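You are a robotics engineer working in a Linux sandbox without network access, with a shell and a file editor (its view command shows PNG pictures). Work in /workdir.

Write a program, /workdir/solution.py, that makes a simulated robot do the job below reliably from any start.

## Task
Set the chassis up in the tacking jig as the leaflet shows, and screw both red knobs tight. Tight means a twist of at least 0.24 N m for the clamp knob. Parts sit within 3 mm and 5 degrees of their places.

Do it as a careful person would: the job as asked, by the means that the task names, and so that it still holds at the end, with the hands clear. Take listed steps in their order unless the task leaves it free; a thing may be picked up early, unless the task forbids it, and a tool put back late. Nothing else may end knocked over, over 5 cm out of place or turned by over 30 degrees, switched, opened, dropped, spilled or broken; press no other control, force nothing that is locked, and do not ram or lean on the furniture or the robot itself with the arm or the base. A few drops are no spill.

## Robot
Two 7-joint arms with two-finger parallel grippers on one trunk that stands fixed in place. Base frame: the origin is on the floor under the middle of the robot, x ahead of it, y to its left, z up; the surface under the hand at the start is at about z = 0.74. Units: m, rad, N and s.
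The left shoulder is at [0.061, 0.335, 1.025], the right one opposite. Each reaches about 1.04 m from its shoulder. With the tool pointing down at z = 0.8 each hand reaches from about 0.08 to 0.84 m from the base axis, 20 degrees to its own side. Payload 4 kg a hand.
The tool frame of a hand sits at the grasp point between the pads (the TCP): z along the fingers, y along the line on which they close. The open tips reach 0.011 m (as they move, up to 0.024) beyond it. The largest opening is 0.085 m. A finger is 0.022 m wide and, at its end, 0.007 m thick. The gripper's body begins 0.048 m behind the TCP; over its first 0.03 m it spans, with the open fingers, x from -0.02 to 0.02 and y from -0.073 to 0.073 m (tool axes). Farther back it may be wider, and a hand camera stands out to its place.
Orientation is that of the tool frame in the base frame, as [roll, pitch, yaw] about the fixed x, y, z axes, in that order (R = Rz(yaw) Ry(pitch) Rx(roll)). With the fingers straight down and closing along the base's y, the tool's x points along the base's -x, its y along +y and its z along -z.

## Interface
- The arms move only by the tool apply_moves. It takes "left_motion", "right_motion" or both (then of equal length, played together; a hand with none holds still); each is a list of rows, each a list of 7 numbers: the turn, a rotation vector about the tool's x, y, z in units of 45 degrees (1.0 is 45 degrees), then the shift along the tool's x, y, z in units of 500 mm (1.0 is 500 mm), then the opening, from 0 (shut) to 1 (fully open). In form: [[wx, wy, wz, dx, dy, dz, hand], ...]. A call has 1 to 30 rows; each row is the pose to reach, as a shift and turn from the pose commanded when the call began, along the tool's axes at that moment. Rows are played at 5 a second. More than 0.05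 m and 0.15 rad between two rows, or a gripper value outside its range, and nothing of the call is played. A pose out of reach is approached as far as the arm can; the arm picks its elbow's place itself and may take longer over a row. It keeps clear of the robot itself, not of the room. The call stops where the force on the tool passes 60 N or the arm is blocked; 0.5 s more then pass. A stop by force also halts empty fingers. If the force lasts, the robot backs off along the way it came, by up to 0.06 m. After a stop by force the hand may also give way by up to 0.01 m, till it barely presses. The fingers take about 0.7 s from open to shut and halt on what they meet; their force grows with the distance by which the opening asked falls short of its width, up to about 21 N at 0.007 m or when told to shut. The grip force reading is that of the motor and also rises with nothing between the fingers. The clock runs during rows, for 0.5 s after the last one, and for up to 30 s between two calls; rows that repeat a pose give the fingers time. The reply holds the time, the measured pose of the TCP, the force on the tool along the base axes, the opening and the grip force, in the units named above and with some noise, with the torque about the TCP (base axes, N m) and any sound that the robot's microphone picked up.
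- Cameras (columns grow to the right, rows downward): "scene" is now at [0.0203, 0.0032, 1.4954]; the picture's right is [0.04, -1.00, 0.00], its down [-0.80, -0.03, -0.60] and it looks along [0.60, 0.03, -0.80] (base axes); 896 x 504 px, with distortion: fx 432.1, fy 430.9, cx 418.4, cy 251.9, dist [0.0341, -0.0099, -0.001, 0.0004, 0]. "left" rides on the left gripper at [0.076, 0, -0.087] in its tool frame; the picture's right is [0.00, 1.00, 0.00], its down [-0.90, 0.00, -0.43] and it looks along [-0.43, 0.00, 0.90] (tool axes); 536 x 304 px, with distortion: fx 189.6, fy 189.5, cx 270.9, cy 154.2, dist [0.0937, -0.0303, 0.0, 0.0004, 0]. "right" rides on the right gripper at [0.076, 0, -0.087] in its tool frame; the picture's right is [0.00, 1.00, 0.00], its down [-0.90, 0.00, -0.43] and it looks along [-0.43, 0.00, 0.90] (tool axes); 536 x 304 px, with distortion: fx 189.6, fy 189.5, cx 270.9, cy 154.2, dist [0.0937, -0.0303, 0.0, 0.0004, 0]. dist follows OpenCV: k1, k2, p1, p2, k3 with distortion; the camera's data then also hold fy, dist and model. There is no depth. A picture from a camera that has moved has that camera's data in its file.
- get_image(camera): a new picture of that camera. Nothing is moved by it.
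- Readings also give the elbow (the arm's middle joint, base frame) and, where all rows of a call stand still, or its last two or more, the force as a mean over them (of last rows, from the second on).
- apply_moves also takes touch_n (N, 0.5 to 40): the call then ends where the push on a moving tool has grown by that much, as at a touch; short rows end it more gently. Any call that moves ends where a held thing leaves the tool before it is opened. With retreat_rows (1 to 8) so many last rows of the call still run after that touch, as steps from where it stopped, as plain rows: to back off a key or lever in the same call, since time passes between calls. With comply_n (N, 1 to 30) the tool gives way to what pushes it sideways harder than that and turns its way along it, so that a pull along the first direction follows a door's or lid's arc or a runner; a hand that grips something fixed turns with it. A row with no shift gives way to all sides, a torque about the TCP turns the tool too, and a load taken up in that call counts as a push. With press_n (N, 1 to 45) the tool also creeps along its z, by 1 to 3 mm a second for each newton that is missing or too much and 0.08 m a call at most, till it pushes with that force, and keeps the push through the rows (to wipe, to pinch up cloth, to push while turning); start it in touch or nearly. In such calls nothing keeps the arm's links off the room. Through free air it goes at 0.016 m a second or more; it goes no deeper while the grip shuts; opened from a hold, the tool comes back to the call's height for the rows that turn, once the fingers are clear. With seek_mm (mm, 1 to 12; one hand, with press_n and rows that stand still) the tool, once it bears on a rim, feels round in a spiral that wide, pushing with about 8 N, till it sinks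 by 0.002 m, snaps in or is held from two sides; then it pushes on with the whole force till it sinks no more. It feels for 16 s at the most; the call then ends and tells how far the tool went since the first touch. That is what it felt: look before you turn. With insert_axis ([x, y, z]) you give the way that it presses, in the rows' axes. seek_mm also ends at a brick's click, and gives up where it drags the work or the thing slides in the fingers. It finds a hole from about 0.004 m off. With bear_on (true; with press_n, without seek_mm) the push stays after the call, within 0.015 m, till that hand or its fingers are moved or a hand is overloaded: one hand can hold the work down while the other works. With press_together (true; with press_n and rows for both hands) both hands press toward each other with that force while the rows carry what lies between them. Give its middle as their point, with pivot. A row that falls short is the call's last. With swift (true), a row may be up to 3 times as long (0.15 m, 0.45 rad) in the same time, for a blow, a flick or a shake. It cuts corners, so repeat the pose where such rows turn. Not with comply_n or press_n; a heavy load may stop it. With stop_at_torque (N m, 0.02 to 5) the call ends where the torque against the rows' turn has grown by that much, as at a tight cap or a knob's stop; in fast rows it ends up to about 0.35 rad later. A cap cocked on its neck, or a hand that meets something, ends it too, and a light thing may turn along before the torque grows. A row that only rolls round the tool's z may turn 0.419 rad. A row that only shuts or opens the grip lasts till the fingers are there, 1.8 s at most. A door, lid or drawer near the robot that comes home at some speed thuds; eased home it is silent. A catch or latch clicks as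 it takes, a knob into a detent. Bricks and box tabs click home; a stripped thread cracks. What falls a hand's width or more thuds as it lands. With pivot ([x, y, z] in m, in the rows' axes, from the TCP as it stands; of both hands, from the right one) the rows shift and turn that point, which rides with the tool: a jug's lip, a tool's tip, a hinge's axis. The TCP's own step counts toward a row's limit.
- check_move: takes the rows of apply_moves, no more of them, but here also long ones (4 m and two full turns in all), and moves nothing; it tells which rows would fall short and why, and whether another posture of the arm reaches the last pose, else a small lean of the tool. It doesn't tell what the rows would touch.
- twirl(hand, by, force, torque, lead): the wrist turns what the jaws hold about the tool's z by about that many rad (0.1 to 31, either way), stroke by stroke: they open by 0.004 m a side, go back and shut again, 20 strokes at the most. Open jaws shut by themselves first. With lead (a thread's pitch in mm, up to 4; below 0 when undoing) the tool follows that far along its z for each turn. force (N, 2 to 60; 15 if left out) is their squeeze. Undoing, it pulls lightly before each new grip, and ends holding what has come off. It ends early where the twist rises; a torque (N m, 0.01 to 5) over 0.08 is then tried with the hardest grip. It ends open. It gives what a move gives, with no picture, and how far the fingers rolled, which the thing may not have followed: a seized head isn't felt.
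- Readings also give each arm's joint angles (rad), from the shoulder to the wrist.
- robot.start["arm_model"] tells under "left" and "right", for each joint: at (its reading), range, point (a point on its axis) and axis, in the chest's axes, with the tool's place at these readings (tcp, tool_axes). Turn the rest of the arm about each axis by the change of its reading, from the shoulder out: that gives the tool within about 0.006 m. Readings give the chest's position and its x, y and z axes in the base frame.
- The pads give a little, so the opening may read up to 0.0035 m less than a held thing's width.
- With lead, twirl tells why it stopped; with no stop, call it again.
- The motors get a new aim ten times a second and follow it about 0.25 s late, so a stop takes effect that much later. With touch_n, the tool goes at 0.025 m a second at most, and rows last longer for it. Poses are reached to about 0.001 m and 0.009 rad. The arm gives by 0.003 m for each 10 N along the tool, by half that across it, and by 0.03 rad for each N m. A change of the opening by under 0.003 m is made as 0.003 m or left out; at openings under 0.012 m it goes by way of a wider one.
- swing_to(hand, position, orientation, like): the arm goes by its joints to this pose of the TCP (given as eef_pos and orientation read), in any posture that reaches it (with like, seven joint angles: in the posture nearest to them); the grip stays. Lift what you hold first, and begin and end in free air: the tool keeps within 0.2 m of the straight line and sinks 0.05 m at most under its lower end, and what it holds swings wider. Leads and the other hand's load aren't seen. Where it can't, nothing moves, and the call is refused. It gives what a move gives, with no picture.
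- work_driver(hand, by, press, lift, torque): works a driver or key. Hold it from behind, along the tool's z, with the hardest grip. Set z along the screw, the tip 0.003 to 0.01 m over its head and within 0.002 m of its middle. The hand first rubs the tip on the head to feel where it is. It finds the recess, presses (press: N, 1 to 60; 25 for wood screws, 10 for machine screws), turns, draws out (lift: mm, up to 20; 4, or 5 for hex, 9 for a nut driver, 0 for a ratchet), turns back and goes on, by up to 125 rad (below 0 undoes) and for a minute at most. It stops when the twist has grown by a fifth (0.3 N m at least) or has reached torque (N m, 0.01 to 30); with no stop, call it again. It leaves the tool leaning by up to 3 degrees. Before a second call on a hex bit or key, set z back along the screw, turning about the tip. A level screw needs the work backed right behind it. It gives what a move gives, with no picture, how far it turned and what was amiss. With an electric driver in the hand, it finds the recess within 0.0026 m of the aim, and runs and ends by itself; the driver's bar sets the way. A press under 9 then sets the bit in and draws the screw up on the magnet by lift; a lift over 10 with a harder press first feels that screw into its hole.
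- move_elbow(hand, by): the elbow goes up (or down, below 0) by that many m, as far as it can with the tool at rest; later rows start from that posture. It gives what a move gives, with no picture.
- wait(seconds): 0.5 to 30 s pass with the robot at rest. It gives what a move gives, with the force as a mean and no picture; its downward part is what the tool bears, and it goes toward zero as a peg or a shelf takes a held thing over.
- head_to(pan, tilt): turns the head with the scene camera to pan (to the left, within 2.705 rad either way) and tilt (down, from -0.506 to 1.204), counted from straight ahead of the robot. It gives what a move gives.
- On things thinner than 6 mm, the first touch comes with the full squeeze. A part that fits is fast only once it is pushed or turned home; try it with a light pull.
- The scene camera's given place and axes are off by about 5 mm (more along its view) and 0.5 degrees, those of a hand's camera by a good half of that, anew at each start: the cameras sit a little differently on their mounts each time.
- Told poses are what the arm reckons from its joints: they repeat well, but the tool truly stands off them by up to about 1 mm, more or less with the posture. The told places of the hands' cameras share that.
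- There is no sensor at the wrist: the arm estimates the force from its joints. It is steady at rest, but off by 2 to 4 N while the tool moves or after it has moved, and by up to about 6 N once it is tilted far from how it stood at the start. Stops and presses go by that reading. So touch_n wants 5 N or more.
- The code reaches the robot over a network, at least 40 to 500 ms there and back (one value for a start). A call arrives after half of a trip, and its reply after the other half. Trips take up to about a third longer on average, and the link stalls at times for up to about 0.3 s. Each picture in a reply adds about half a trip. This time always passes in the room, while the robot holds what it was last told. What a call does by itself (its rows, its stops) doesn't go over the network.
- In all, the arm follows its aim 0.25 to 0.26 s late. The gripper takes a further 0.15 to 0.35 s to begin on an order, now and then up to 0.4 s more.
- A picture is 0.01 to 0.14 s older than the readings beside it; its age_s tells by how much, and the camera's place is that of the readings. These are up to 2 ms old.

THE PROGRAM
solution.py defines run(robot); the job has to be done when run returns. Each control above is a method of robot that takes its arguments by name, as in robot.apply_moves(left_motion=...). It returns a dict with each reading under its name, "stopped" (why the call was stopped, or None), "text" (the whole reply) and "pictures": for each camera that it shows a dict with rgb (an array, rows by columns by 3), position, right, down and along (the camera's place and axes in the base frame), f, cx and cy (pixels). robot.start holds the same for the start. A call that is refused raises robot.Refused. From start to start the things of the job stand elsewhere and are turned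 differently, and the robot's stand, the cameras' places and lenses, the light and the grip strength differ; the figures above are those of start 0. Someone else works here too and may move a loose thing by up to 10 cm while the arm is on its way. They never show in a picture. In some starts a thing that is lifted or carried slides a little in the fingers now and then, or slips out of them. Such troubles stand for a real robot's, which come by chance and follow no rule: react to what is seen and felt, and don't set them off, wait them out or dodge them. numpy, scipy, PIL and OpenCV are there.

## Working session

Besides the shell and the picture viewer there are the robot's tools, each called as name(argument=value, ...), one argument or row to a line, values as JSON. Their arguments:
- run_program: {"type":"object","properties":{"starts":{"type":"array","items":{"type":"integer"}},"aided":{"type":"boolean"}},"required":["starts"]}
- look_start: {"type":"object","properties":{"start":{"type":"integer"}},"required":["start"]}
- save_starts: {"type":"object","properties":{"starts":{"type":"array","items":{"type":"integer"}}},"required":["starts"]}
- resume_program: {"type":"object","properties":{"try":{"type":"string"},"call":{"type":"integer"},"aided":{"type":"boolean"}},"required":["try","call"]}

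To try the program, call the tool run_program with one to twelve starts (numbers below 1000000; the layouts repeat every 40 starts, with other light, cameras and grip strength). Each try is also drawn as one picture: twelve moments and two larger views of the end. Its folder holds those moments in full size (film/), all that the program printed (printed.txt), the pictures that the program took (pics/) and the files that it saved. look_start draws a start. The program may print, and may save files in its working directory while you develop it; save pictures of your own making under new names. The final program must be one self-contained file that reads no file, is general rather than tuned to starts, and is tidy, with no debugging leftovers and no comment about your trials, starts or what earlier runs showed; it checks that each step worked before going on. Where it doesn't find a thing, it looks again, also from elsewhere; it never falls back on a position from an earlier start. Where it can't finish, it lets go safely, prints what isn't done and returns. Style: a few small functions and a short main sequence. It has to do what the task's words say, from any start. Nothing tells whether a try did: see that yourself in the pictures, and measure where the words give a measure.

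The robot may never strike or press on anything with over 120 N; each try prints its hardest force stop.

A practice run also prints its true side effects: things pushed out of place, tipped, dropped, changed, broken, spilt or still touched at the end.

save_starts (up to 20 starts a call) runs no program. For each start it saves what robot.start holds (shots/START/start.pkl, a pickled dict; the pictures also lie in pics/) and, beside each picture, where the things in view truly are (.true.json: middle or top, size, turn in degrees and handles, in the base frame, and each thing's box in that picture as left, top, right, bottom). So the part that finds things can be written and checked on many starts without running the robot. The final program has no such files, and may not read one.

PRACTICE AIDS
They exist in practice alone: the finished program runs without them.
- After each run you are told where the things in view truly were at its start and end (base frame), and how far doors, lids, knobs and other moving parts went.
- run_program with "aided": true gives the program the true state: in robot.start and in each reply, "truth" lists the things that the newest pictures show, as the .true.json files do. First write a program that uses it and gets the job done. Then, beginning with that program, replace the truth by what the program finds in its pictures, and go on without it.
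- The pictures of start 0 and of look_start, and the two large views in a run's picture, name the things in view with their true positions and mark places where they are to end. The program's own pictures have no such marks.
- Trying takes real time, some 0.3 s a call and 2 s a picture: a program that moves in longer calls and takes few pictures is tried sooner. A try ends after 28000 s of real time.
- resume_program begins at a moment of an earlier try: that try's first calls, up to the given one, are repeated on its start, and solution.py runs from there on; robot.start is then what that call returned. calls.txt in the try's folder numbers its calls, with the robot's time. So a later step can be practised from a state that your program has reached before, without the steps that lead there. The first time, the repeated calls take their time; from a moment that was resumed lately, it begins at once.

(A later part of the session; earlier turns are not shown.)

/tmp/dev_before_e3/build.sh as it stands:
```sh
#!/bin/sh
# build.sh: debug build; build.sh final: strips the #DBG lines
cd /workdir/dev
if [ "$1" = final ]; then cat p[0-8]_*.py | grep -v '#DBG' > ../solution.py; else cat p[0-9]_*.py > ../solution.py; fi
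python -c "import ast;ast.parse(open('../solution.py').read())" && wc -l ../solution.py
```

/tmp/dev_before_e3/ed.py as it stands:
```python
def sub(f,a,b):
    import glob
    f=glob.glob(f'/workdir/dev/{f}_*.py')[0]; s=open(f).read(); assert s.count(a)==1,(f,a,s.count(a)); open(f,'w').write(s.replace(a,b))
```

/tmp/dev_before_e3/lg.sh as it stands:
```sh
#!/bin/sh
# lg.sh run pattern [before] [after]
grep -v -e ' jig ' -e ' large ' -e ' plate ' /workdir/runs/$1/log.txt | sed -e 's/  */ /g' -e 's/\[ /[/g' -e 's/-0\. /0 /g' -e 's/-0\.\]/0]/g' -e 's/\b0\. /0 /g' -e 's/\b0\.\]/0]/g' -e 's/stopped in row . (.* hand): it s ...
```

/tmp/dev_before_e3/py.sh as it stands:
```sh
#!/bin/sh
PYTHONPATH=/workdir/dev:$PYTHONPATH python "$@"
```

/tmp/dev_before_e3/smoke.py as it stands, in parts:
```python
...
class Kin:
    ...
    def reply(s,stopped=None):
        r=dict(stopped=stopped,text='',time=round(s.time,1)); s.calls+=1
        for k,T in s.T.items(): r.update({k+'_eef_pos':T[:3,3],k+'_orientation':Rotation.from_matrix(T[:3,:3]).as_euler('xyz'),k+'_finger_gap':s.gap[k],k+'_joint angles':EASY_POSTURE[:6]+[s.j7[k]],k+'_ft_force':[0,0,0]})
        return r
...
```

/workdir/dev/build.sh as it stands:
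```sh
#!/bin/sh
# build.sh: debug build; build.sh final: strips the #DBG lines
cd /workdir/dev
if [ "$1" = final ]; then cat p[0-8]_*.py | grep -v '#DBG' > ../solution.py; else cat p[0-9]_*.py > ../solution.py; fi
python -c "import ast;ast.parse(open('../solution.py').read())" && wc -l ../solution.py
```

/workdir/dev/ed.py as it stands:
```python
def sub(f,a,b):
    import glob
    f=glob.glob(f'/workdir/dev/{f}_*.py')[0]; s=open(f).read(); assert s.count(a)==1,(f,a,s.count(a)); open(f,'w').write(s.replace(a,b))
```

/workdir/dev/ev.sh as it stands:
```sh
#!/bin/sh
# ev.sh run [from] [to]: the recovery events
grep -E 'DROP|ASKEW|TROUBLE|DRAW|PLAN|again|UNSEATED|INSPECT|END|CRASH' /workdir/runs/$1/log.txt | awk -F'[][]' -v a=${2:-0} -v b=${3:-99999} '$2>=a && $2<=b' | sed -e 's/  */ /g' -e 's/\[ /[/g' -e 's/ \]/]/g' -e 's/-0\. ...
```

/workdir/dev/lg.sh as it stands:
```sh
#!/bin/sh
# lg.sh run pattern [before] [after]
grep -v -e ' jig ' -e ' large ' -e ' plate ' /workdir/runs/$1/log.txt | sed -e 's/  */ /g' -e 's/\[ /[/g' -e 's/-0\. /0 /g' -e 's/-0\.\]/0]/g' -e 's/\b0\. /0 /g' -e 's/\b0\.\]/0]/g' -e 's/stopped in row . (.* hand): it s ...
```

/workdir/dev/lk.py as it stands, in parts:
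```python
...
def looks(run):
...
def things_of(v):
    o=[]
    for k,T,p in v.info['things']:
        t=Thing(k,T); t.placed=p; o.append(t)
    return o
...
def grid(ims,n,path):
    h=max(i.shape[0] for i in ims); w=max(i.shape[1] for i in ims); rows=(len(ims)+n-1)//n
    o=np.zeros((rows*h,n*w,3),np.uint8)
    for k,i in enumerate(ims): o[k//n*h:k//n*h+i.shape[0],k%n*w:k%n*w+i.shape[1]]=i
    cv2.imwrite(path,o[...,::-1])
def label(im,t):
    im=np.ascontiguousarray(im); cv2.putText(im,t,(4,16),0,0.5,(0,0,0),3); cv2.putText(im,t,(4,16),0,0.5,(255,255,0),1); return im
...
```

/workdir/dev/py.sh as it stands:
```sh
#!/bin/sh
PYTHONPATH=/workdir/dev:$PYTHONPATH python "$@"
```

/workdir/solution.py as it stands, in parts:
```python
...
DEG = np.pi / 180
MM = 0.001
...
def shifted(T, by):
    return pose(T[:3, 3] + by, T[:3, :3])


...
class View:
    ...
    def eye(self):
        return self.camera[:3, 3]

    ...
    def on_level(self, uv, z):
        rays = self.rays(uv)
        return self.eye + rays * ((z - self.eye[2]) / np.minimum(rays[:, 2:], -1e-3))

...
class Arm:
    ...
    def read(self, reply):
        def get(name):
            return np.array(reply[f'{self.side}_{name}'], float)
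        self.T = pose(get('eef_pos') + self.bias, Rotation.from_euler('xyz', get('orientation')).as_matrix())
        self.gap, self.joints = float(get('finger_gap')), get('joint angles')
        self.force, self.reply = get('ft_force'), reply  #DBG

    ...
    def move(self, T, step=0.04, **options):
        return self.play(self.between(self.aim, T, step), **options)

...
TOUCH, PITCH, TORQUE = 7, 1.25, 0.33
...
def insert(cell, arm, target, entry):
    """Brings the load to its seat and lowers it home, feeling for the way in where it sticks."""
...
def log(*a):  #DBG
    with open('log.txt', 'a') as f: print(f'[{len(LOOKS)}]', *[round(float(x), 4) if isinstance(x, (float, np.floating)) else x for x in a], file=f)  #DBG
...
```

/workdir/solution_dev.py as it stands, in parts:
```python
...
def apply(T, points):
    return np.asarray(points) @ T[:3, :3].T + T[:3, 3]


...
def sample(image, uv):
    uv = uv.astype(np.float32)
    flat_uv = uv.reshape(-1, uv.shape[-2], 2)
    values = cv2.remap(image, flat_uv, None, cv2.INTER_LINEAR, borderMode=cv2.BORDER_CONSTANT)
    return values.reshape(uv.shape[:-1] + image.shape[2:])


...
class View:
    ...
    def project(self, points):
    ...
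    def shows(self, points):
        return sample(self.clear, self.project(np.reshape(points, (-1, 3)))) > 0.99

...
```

```bash
cd /workdir/dev; for s in 107 108 109 110 111 112 113 114 115 116; do echo "== $s: $(grep -c 'torque asked' ../runs/035_start$s/log.txt) $(grep END ../runs/035_start$s/log.txt)"; done; ls ../runs/035_start107 ../runs/035_start107/film; W=220 ./ev.sh 035_start107 | awk '/divider/||/TROUBLE/||/DRAW/' | head -50
```

```text
== 107: 2 [227] END 4138 cpu 686 MB 343
== 108: 2 [192] END 3274 cpu 207 MB 295
== 109: 2 [140] END 2671 cpu 158 MB 297
== 110: 2 [134] END 2496 cpu 162 MB 293
== 111: 2 [136] END 2663 cpu 158 MB 296
== 112: 2 [154] END 2864 cpu 226 MB 291
== 113: 2 [138] END 2688 cpu 178 MB 296
== 114: 2 [134] END 2678 cpu 143 MB 262
== 115: 2 [160] END 2896 cpu 242 MB 291
== 116: 2 [160] END 3106 cpu 250 MB 281
../runs/035_start107:
calls.txt
film
film.png
log.txt
pics
printed.txt
solution.py
stream.pkl

../runs/035_start107/film:
00_0s.png
01_50s.png
02_103s.png
03_197s.png
04_336s.png
05_518s.png
06_723s.png
07_1001s.png
08_1233s.png
09_1536s.png
10_1902s.png
11_2306s.png
[32] TROUBLE the bar slipped
[80] again divider 1.0 [-0.33 0.28 -0.05] tilt 0 2 
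[80] PLAN divider left 0.06 lean [0 0] head -7 [0 0 13.] swing 0 from [0.68 0.32 0.77] to [0.62 0.07 0.77] seat 678.4
[84] again divider 0.98 [-0.16 0.62 -0.03] tilt 0 2 
[84] PLAN divider left 0.06 lean [0 0] head -7 [0 0 13.] swing 0 from [0.69 0.36 0.77] to [0.62 0.02 0.77] seat 723.0
[84] TROUBLE the divider slipped
[88] ASKEW divider 0.39 [539.06 150.72 750.46] [-0.21 -0.21 0.95] True tr [574. 176.24 759.71] 
[92] ASKEW divider 0.63 [657.6 58.32 795.59] [0 0.35 -0.94] True tr [611.67 51.65 769.71] 
[96] ASKEW divider 0.46 [615.16 215.95 747.84] [0.1 -0.09 0.99] True tr [612.95 272.28 740.] 
[116] ASKEW divider 0.87 [712.46 213.52 741.17] [0 1. 0.01] True tr [713.71 213.3 740.] 
[116] DRAW divider [712.46 213.52 741.17] [34.64 -20. 0] 35.6321
[116] TROUBLE the divider had too little room around it 1007.0 950.2
[120] ASKEW divider 0.87 [741.61 196.57 741.59] [-0.01 1. 0] True tr [747.1 193.52 740.] 
[122] again divider 0.81 [-0.43 0.42 0.01] tilt 90 2 
[122] PLAN divider left 2.83 lean [-35.19 -21.63] head 99 [-2.01 7.31 19.] swing 0 from [0.74 0.2 0.74] to [0.45 0 0.89] stop 1056.8
[122] TROUBLE the left arm did not get through: stopped in row 7 (left hand): the held thing left the tool; the commanded pose is now the measured one 1072.2 950.2
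[140] again divider 0.3 [-0.51 0.69 -2.68] tilt 92 2 
[140] TROUBLE the divider is no longer where it was 1162.9 1155.4
[144] ASKEW divider 0.34 [543.96 127.94 755.91] [0.2 -0.15 -0.97] True tr [595.65 172.49 759.71] 
[164] ASKEW divider 0.87 [740.8 197.03 741.26] [-0.01 1. -0.01] True tr [740.93 196.66 740.] 
[166] again divider 0.8 [-0.65 0.1 0.38] tilt 90 2 
[166] PLAN divider left 2.82 lean [-35.2 -21.63] head 98 [-2.01 7.31 19.] swing 0 from [0.74 0.2 0.74] to [0.45 0 0.89] stop 1340.6
[169] again divider 0.68 [1.16 -0.58 -1.71] tilt 41 2 
[169] PLAN divider right 8.02 lean [16.47 22.5] head -15 [-20. 0 13.] swing 0 from [0.45 -0.01 0.9] to [0.62 0.02 0.77] seat 1368.8
```

View /workdir/runs/035_start107/film.png

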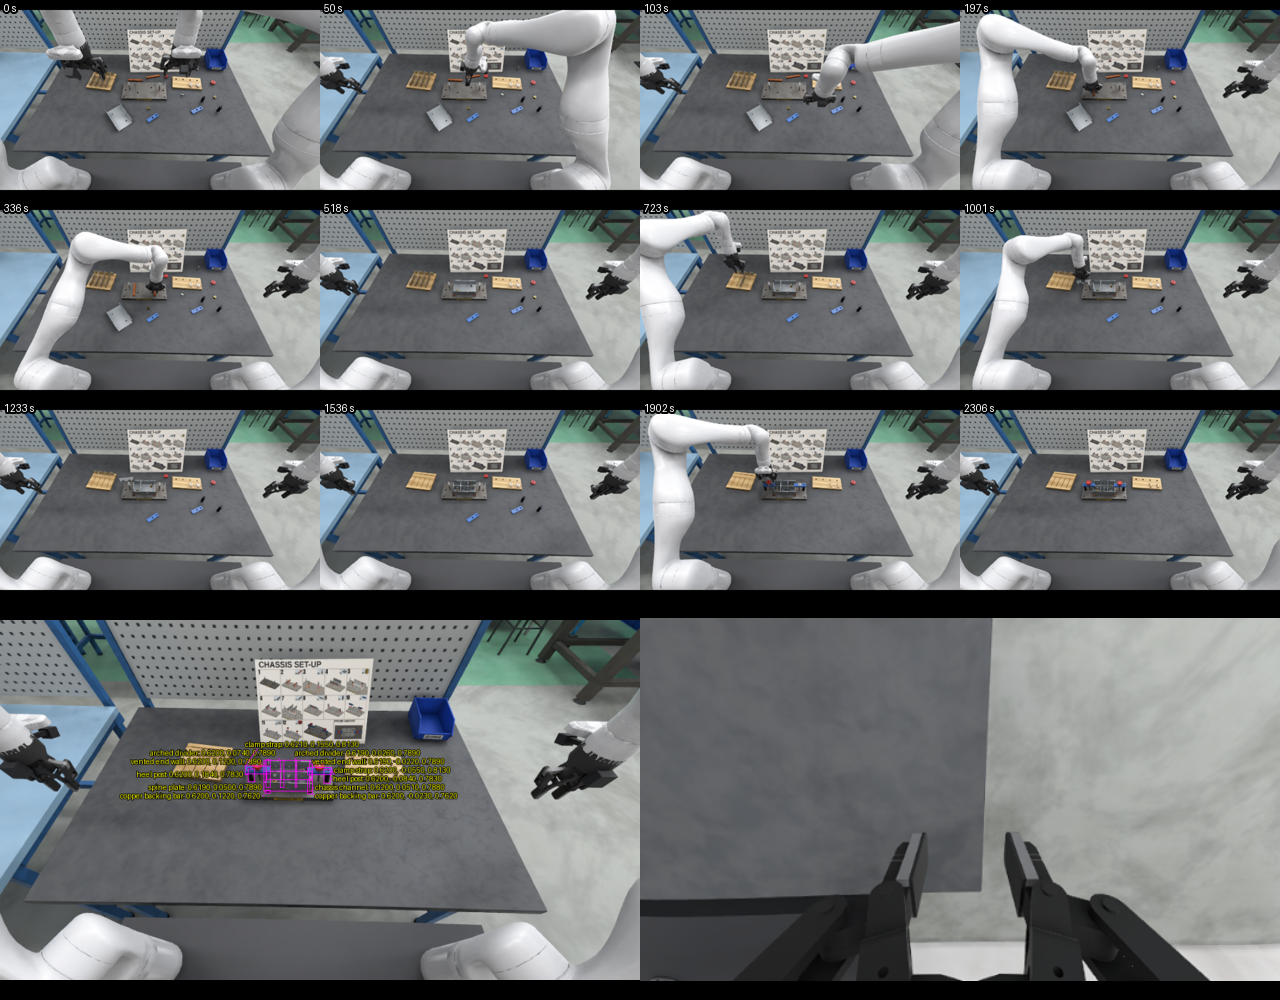

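```bash
cd /workdir/runs; grep -l 'left the tool' */log.txt | tr '\n' ' '; echo; grep -h 'left the tool' 03*/log.txt | cut -c1-330 | head -20; echo; cd ../dev; ./lg.sh 035_start107 'left the tool' 6 8; grep -n -B3 -A6 'left the tool' ../runs/035_start107/calls.txt | cut -c1-250 | head -60
```

```text
035_start107/log.txt 
[122] drive left [740.41 208.65 783.85] [739.64 208.2  784.12] [-0.23  1.2  -0.41  0.91 -0.26  1.04 -1.5 ] stopped in row 7 (left hand): the held thing left the tool; the commanded pose is now the measured one left joints allow a turn about the tool's z of: [5.061, -1.745] / stopped in row 7 (left hand): the held thing left the 
[122] TROUBLE the left arm did not get through: stopped in row 7 (left hand): the held thing left the tool; the commanded pose is now the measured one 1072.2 950.2

[116] TROUBLE the divider had too little room around it 1007.0 950.2
[120] ASKEW divider 0.87 [741.61 196.57 741.59] [-0.01 1. 0 ] True trace [747.1 193.52 740. ] 
[122] again divider 0.81 [-0.43 0.42 0.01] tilt 90 2 
[122] PLAN divider left 2.83 lean [-35.19 -21.63] head 99 [-2.01 7.31 19. ] swing 0 from [0.74 0.2 0.74] to [0.45 0 0.89] stop 1056.8
[122] down [-0.05 0.34 -3.52] None
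[122] gap 0.0381 [-0.7 1.1 2.3]
[122] drive left [740.41 208.65 783.85] [739.64 208.2 784.12] [-0.23 1.2 -0.41 0.91 -0.26 1.04 -1.5 ] stopped in row 7 (left hand): the held thing left the tool; the commanded pose is now the measured one left joints allow a turn about the tool's z of: [5.061,
[122] TROUBLE the left arm did not get through: stopped in row 7 (left hand): the held thing left the tool; the commanded pose is now the measured one 1072.2 950.2
[130] redrive right [-2.84 0.27 0.7 ] [0.07 0.46 -0.99 1.94 0.7 0.94 -1.41]
[138] small washer 0.72 [0.67 -0.29 0.77] 0; 0.71 [0.67 -0.34 0.77] 0;
[138] small strap 0.92 [0.41 -0.01 0.74] 0; 0.91 [0.47 -0.3 0.75] 0;
[138] small knob 0.90 [0.77 -0.11 0.75] 0; 0.85 [0.71 -0.46 0.75] 0;
[138] small post 0.80 [0.46 -0.43 0.77] 0; 0.76 [0.54 -0.34 0.77] 0;
[140] again divider 0.3 [-0.51 0.69 -2.68] tilt 92 2 
[140] TROUBLE the divider is no longer where it was 1162.9 1155.4
[144] ASKEW divider 0.34 [543.96 127.94 755.91] [0.2 -0.15 -0.97] True trace [595.65 172.49 759.71] 
```

```bash
cd /workdir/dev; cat > /tmp/e.py <<'E'
import sys; sys.path.insert(0,'/workdir/dev')
from ed import sub
sub('p3', "            if self.load and self.gap < MM:\n", "            if self.load and (self.gap < MM or 'left the tool' in (stopped or '')):\n")
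sub('p0', "import collections\n", '"""Sets the chassis up in the tacking jig, step by step as the leaflet shows, and screws both knobs tight."""\nimport collections\n')
E
python /tmp/e.py; ./build.sh final; python -m pyflakes ../solution.py 2>&1 | head; cat > /tmp/names.py <<'E'
import ast,re,builtins
src=open('/workdir/solution.py').read(); t=ast.parse(src)
loads=[n.id for n in ast.walk(t) if isinstance(n,ast.Name) and isinstance(n.ctx,ast.Load)]
attrs=[n.attr for n in ast.walk(t) if isinstance(n,ast.Attribute) and isinstance(n.ctx,ast.Load)]
defs=set()
for n in ast.walk(t):
    if isinstance(n,(ast.FunctionDef,ast.ClassDef)): defs.add(n.name)
    if isinstance(n,ast.Name) and isinstance(n.ctx,ast.Store): defs.add(n.id)
    if isinstance(n,ast.arg): defs.add(n.arg)
    if isinstance(n,ast.alias): defs.add((n.asname or n.name).split('.')[0])
    if isinstance(n,ast.ExceptHandler) and n.name: defs.add(n.name)
print('undefined', sorted(set(loads)-defs-set(dir(builtins))))
print('unused', sorted(d for d in defs if d not in loads and d not in attrs))
st={n.attr for n in ast.walk(t) if isinstance(n,ast.Attribute) and isinstance(n.ctx,ast.Store)}
print('attrs only stored', st-set(attrs))
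for f in ast.walk(t):
    if isinstance(f,ast.FunctionDef):
        s={n.id for n in ast.walk(f) if isinstance(n,ast.Name) and isinstance(n.ctx,ast.Store)}|{a.arg for a in f.args.args}
        l={n.id for n in ast.walk(f) if isinstance(n,ast.Name) and isinstance(n.ctx,ast.Load)}
        if s-l-{'_','self'}: print(f.name, s-l-{'_','self'})
print('longest', sorted(((f.end_lineno-f.lineno+1,f.name) for f in ast.walk(t) if isinstance(f,ast.FunctionDef)),reverse=True)[:8])
print('max line', max(map(len,src.split('\n'))))
E
python /tmp/names.py; grep -n '#' ../solution.py | grep -v '# ---' | cut -c1-200; grep -n -i -E 'reply|truth|open\(|pickle|print' ../solution.py | cut -c1-170
```

```text
1952 ../solution.py
python3.13: No module named pyflakes
undefined []
unused ['_', 'on_level', 'run']
attrs only stored set()
take {'stopped'}
lower {'stopped'}
lay_bar {'stopped'}
placed {'view'}
placed {'view'}
longest [(30, 'plan_transfer'), (28, 'fit'), (26, 'find_missing'), (25, 'grips'), (23, 'press_on'), (23, 'find_jig'), (21, 'outline'), (20, 'advance')]
max line 146
94:# An edge is a row: point, tangent, outward direction, contrast (+1 lighter inside, -1 darker, 0 either).
411:            swell = 0.4 * (edges[:, 9] >= 0)  # blur makes an outline look a little too wide or too narrow
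581:                part, self.load = self.load, None  # the arm has gone on for some rows since
624:# The tilts about its x axis at which a thing can rest on a level floor, in degrees.
883:# Width between the pads, the plane midway between them, and the patch that they can touch: half length, foot, top (mm).
1109:    clearance = 0.022 if arm.load else 0.012  # a load may slide down in the fingers
1153:    arm.aim = halfway(arm.aim, arm.T)  # rows count from the commanded pose, which the readings tell only roughly
1312:    edge_on = kind in PLATES and abs(T[2, 1]) < 0.5  # any straight edge looks much like that
1400:# The leaflet's steps: the part, its seats on the jig, and how far above its seat it first meets the others.
1496:        for channel in cell.every('channel') if arm.load.kind in PLATES else ():  # it has some play on the pins
1610:        arm.play(arm.between(arm.aim, home) + [home])  # the hand drifts from stroke to stroke
515:    def read(self, reply):
517:            return np.array(reply[f'{self.side}_{name}'], float)
565:            reply = getattr(self.robot, control)(**arguments)
568:        self.read(reply)
569:        arrived = aim is not None and not reply['stopped'] and abs(self.T - aim)[:3, 3].max() < 4 * MM
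571:        return reply['stopped']
1937:            print(f'Looking again: {trouble}')
1952:    print(f'Not in place: {", ".join(left)}' if left else 'The chassis is set up and both knobs are tight.')
```

```bash
cd /workdir/dev; grep -l on_level *.py; cat > /tmp/e.py <<'E'
import sys; sys.path.insert(0,'/workdir/dev')
from ed import sub
sub('p8', "    stopped = arm.move(shifted(plan.pick, -out * to_floor), 0.005, touch_n=TOUCH)\n    log('down', (arm.T[:3, 3] - plan.pick[:3, 3]) * 1000, stopped)", "    arm.move(shifted(plan.pick, -out * to_floor), 0.005, touch_n=TOUCH)\n    log('down', (arm.T[:3, 3] - plan.pick[:3, 3]) * 1000, arm.reply['stopped'])")
sub('p8', "    stopped = arm.move(shifted(T, -Z * beyond), 0.003, touch_n=touch)", "    arm.move(shifted(T, -Z * beyond), 0.003, touch_n=touch)")
sub('p8', "/ DEG, arm.force, bool(stopped))", "/ DEG, arm.force, bool(arm.reply['stopped']))")
sub('p8', "    stopped = arm.move(shifted(arm.aim, 0.012 * lead), 0.002, touch_n=10)", "    arm.move(shifted(arm.aim, 0.012 * lead), 0.002, touch_n=10)")
sub('p8', "off * 1000, arm.force, bool(stopped))", "off * 1000, arm.force, bool(arm.reply['stopped']))")
sub('p2', '''    def on_level(self, uv, z):
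        rays = self.rays(uv)
        return self.eye + rays * ((z - self.eye[2]) / np.minimum(rays[:, 2:], -1e-3))

''', '')
E
python /tmp/e.py
cat > build.sh <<'E'
#!/bin/sh
# build.sh: debug build; build.sh final: strips the #DBG lines
cd /workdir/dev
if [ "$1" = final ]; then cat p[0-8]_*.py | grep -v '#DBG' | python -c "import sys,re;sys.stdout.write(re.sub(r'\n{4,}','\n\n\n',sys.stdin.read()).rstrip()+'\n')" > ../solution.py; else cat p[0-9]_*.py > ../solution.py; fi
python -c "import ast;ast.parse(open('../solution.py').read())" && wc -l ../solution.py
E
./build.sh final; python /tmp/names.py; tail -32 ../solution.py; ./build.sh; timeout 500 ./py.sh smoke.py 0 2>&1 | tail -5
```

```text
p2_vision.py
solution_013.py
solution_016.py
solution_018.py
1947 ../solution.py
undefined []
unused ['_', 'run']
attrs only stored set()
placed {'view'}
placed {'view'}
longest [(30, 'plan_transfer'), (28, 'fit'), (26, 'find_missing'), (25, 'grips'), (23, 'press_on'), (23, 'find_jig'), (21, 'outline'), (20, 'advance')]
max line 146
                break
        else:
            raise Trouble(f'the {kind} did not get to its seat')


def work(cell):
    """Assembles the parts; after a trouble it looks over the bench again, for as long as that gets it further."""
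    to_do, lost = [], None
    while not to_do or (to_do[-1] and to_do.count(to_do[-1]) < 16):
        try:
            if cell.jig is None:
                find_jig(cell)
            if not (lost and find_again(cell, lost)) or to_do.count(to_do[-1]) % 3 == 0:
                survey(cell)
            assemble(cell)
        except Trouble as trouble:
            print(f'Looking again: {trouble}')
            lost = trouble.part
        to_do.append(len(open_seats(cell)))


def run(robot):
    cell = Cell(robot)
    for arm in cell.arms:
        with contextlib.suppress(Trouble):
            arm.swing_home()
    work(cell)
    for arm in cell.arms:
        with contextlib.suppress(Trouble):
            park(cell, arm)
    left = [kind for kind, _, _ in open_seats(cell)]
    print(f'Not in place: {", ".join(left)}' if left else 'The chassis is set up and both knobs are tight.')
2019 ../solution.py
0 The chassis is set up and both knobs are tight.
   sim 1023 calls 432 lead 0.03 cpu 42 stops 4
```

```bash
cd /workdir/dev; sed -n 1,60p lk.py
```

```text
from h import *
class Lazy:
    def __init__(s,L): s.L=L
    def __len__(s): return len(s.L)
    def __getitem__(s,i):
        if isinstance(i,slice): return [s[k] for k in range(*i.indices(len(s.L)))]
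        l=s.L[i]
        t=l['told']; v=View(dict(right=t[:3,0],down=t[:3,1],along=t[:3,2],position=t[:3,3],f=l['focal'][0],fy=l['focal'][1],cx=l['centre'][0],cy=l['centre'][1],dist=l['dist'],rgb=l['rgb']),l['mount'],l['tool'],l['gap']); v.info=l; return v
def looks(run):
    if os.path.exists(f'/workdir/runs/{run}/stream.pkl'):
        L,K=[],[]; f=open(f'/workdir/runs/{run}/stream.pkl','rb')
        try:
            while 1: x=pickle.load(f); (L if isinstance(x,dict) else K).append(x)
        except (EOFError,pickle.UnpicklingError): pass
        return Lazy(L),K,L[-1]['things'][0][1]
    L,K,jig=pickle.load(open(glob.glob(f'/workdir/runs/{run}/looks.pkl')[0],'rb'))
    return Lazy(L),K,jig
def things_of(v):
    o=[]
    for k,T,p in v.info['things']:
        t=Thing(k,T); t.placed=p; o.append(t)
    return o
def crop(v,P,size=420,margin=14,dots=True):
    u=v.project(P); c=(u.min(0)+u.max(0))/2; h=max((u.max(0)-u.min(0)).max()/2+margin,20); s=size/(2*h)
    M=np.array([[s,0,size/2-s*c[0]],[0,s,size/2-s*c[1]]]); im=cv2.warpAffine(v.rgb.astype(np.uint8),M,(size,size),flags=cv2.INTER_CUBIC)
    if dots:
        for p in u@M[:,:2].T+M[:,2]: cv2.circle(im,(int(p[0]*16),int(p[1]*16)),14,(255,0,255),-1,cv2.LINE_AA,4)
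    return im
def grid(ims,n,path):
    h=max(i.shape[0] for i in ims); w=max(i.shape[1] for i in ims); rows=(len(ims)+n-1)//n
    o=np.zeros((rows*h,n*w,3),np.uint8)
    for k,i in enumerate(ims): o[k//n*h:k//n*h+i.shape[0],k%n*w:k%n*w+i.shape[1]]=i
    cv2.imwrite(path,o[...,::-1])
def label(im,t):
    im=np.ascontiguousarray(im); cv2.putText(im,t,(4,16),0,0.5,(0,0,0),3); cv2.putText(im,t,(4,16),0,0.5,(255,255,0),1); return im
def cell_at(run,i):
    V,K,jig=looks(run); s=int(run.split('start')[1])
    cell=Cell(FakeRobot(0,s%40) if False else FakeRobot(s%40)); cell.jig=jig; cell.things=things_of(V[i-1]); return cell,V
if __name__=='__main__':
    # lk.py run kept|raw idx...   (indices as in the log, 1-based)
    V,K,jig=looks(sys.argv[1]); ids=[int(a) for a in sys.argv[3:]]; ims=[]
    if sys.argv[2]=='raw':
        ims=[label(cv2.resize(V[i-1].rgb.astype(np.uint8),None,fx=1.4,fy=1.4,interpolation=cv2.INTER_CUBIC),str(i)) for i in ids]; grid(ims,2,'/workdir/v/a.png')
    else:
        for i,kind,T,tag in K:
            if i+1 in ids: ims.append(label(crop(V[i],apply(T,visible_edges(kind,T,V[i])[:,:3]),380),f'{i+1} {kind} {tag}'))
        grid(ims,4,'/workdir/v/a.png')
```

```bash
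cd /workdir/dev; cat > t48.py <<'E'
from lk import *
ims=[]
for run in ['035_start107','035_start110','035_start112','035_start115','034_start81','034_start86']:
    V,K,jig=looks(run)
    lf=[t for t in things_of(V[len(V)-1]) if t.kind=='leaflet'][0]
    C=apply(lf.T,np.array([(-0.21,0.155,0.27),(0.21,0.155,0.27),(0.21,0.0,0.0),(-0.21,0.0,0.0)]))
    best=None
    for i in range(10,30):
        v=V[i]; G=C.mean(0)+np.array([(a*0.8)*(C[1]-C[0])/2+(b*0.8)*(C[3]-C[0])/2 for a in np.linspace(-1,1,7) for b in np.linspace(-1,1,7)])
        s=v.shows(G).mean()
        if best is None or s>best[0]: best=(s,i)
    v=V[best[1]]; W,H=620,420
    a,b=np.meshgrid(np.linspace(-0.05,1.05,W),np.linspace(-0.05,1.05,H))
    P=C[0]+a[...,None]*(C[1]-C[0])+b[...,None]*(C[3]-C[0])
    ims.append(label(sample(v.rgb,v.project(P)).astype(np.uint8),f'{run} {best[0]:.2f}'))
grid(ims,3,'/workdir/v/a.png')
E
./py.sh t48.py
```

```text
(no output)
```

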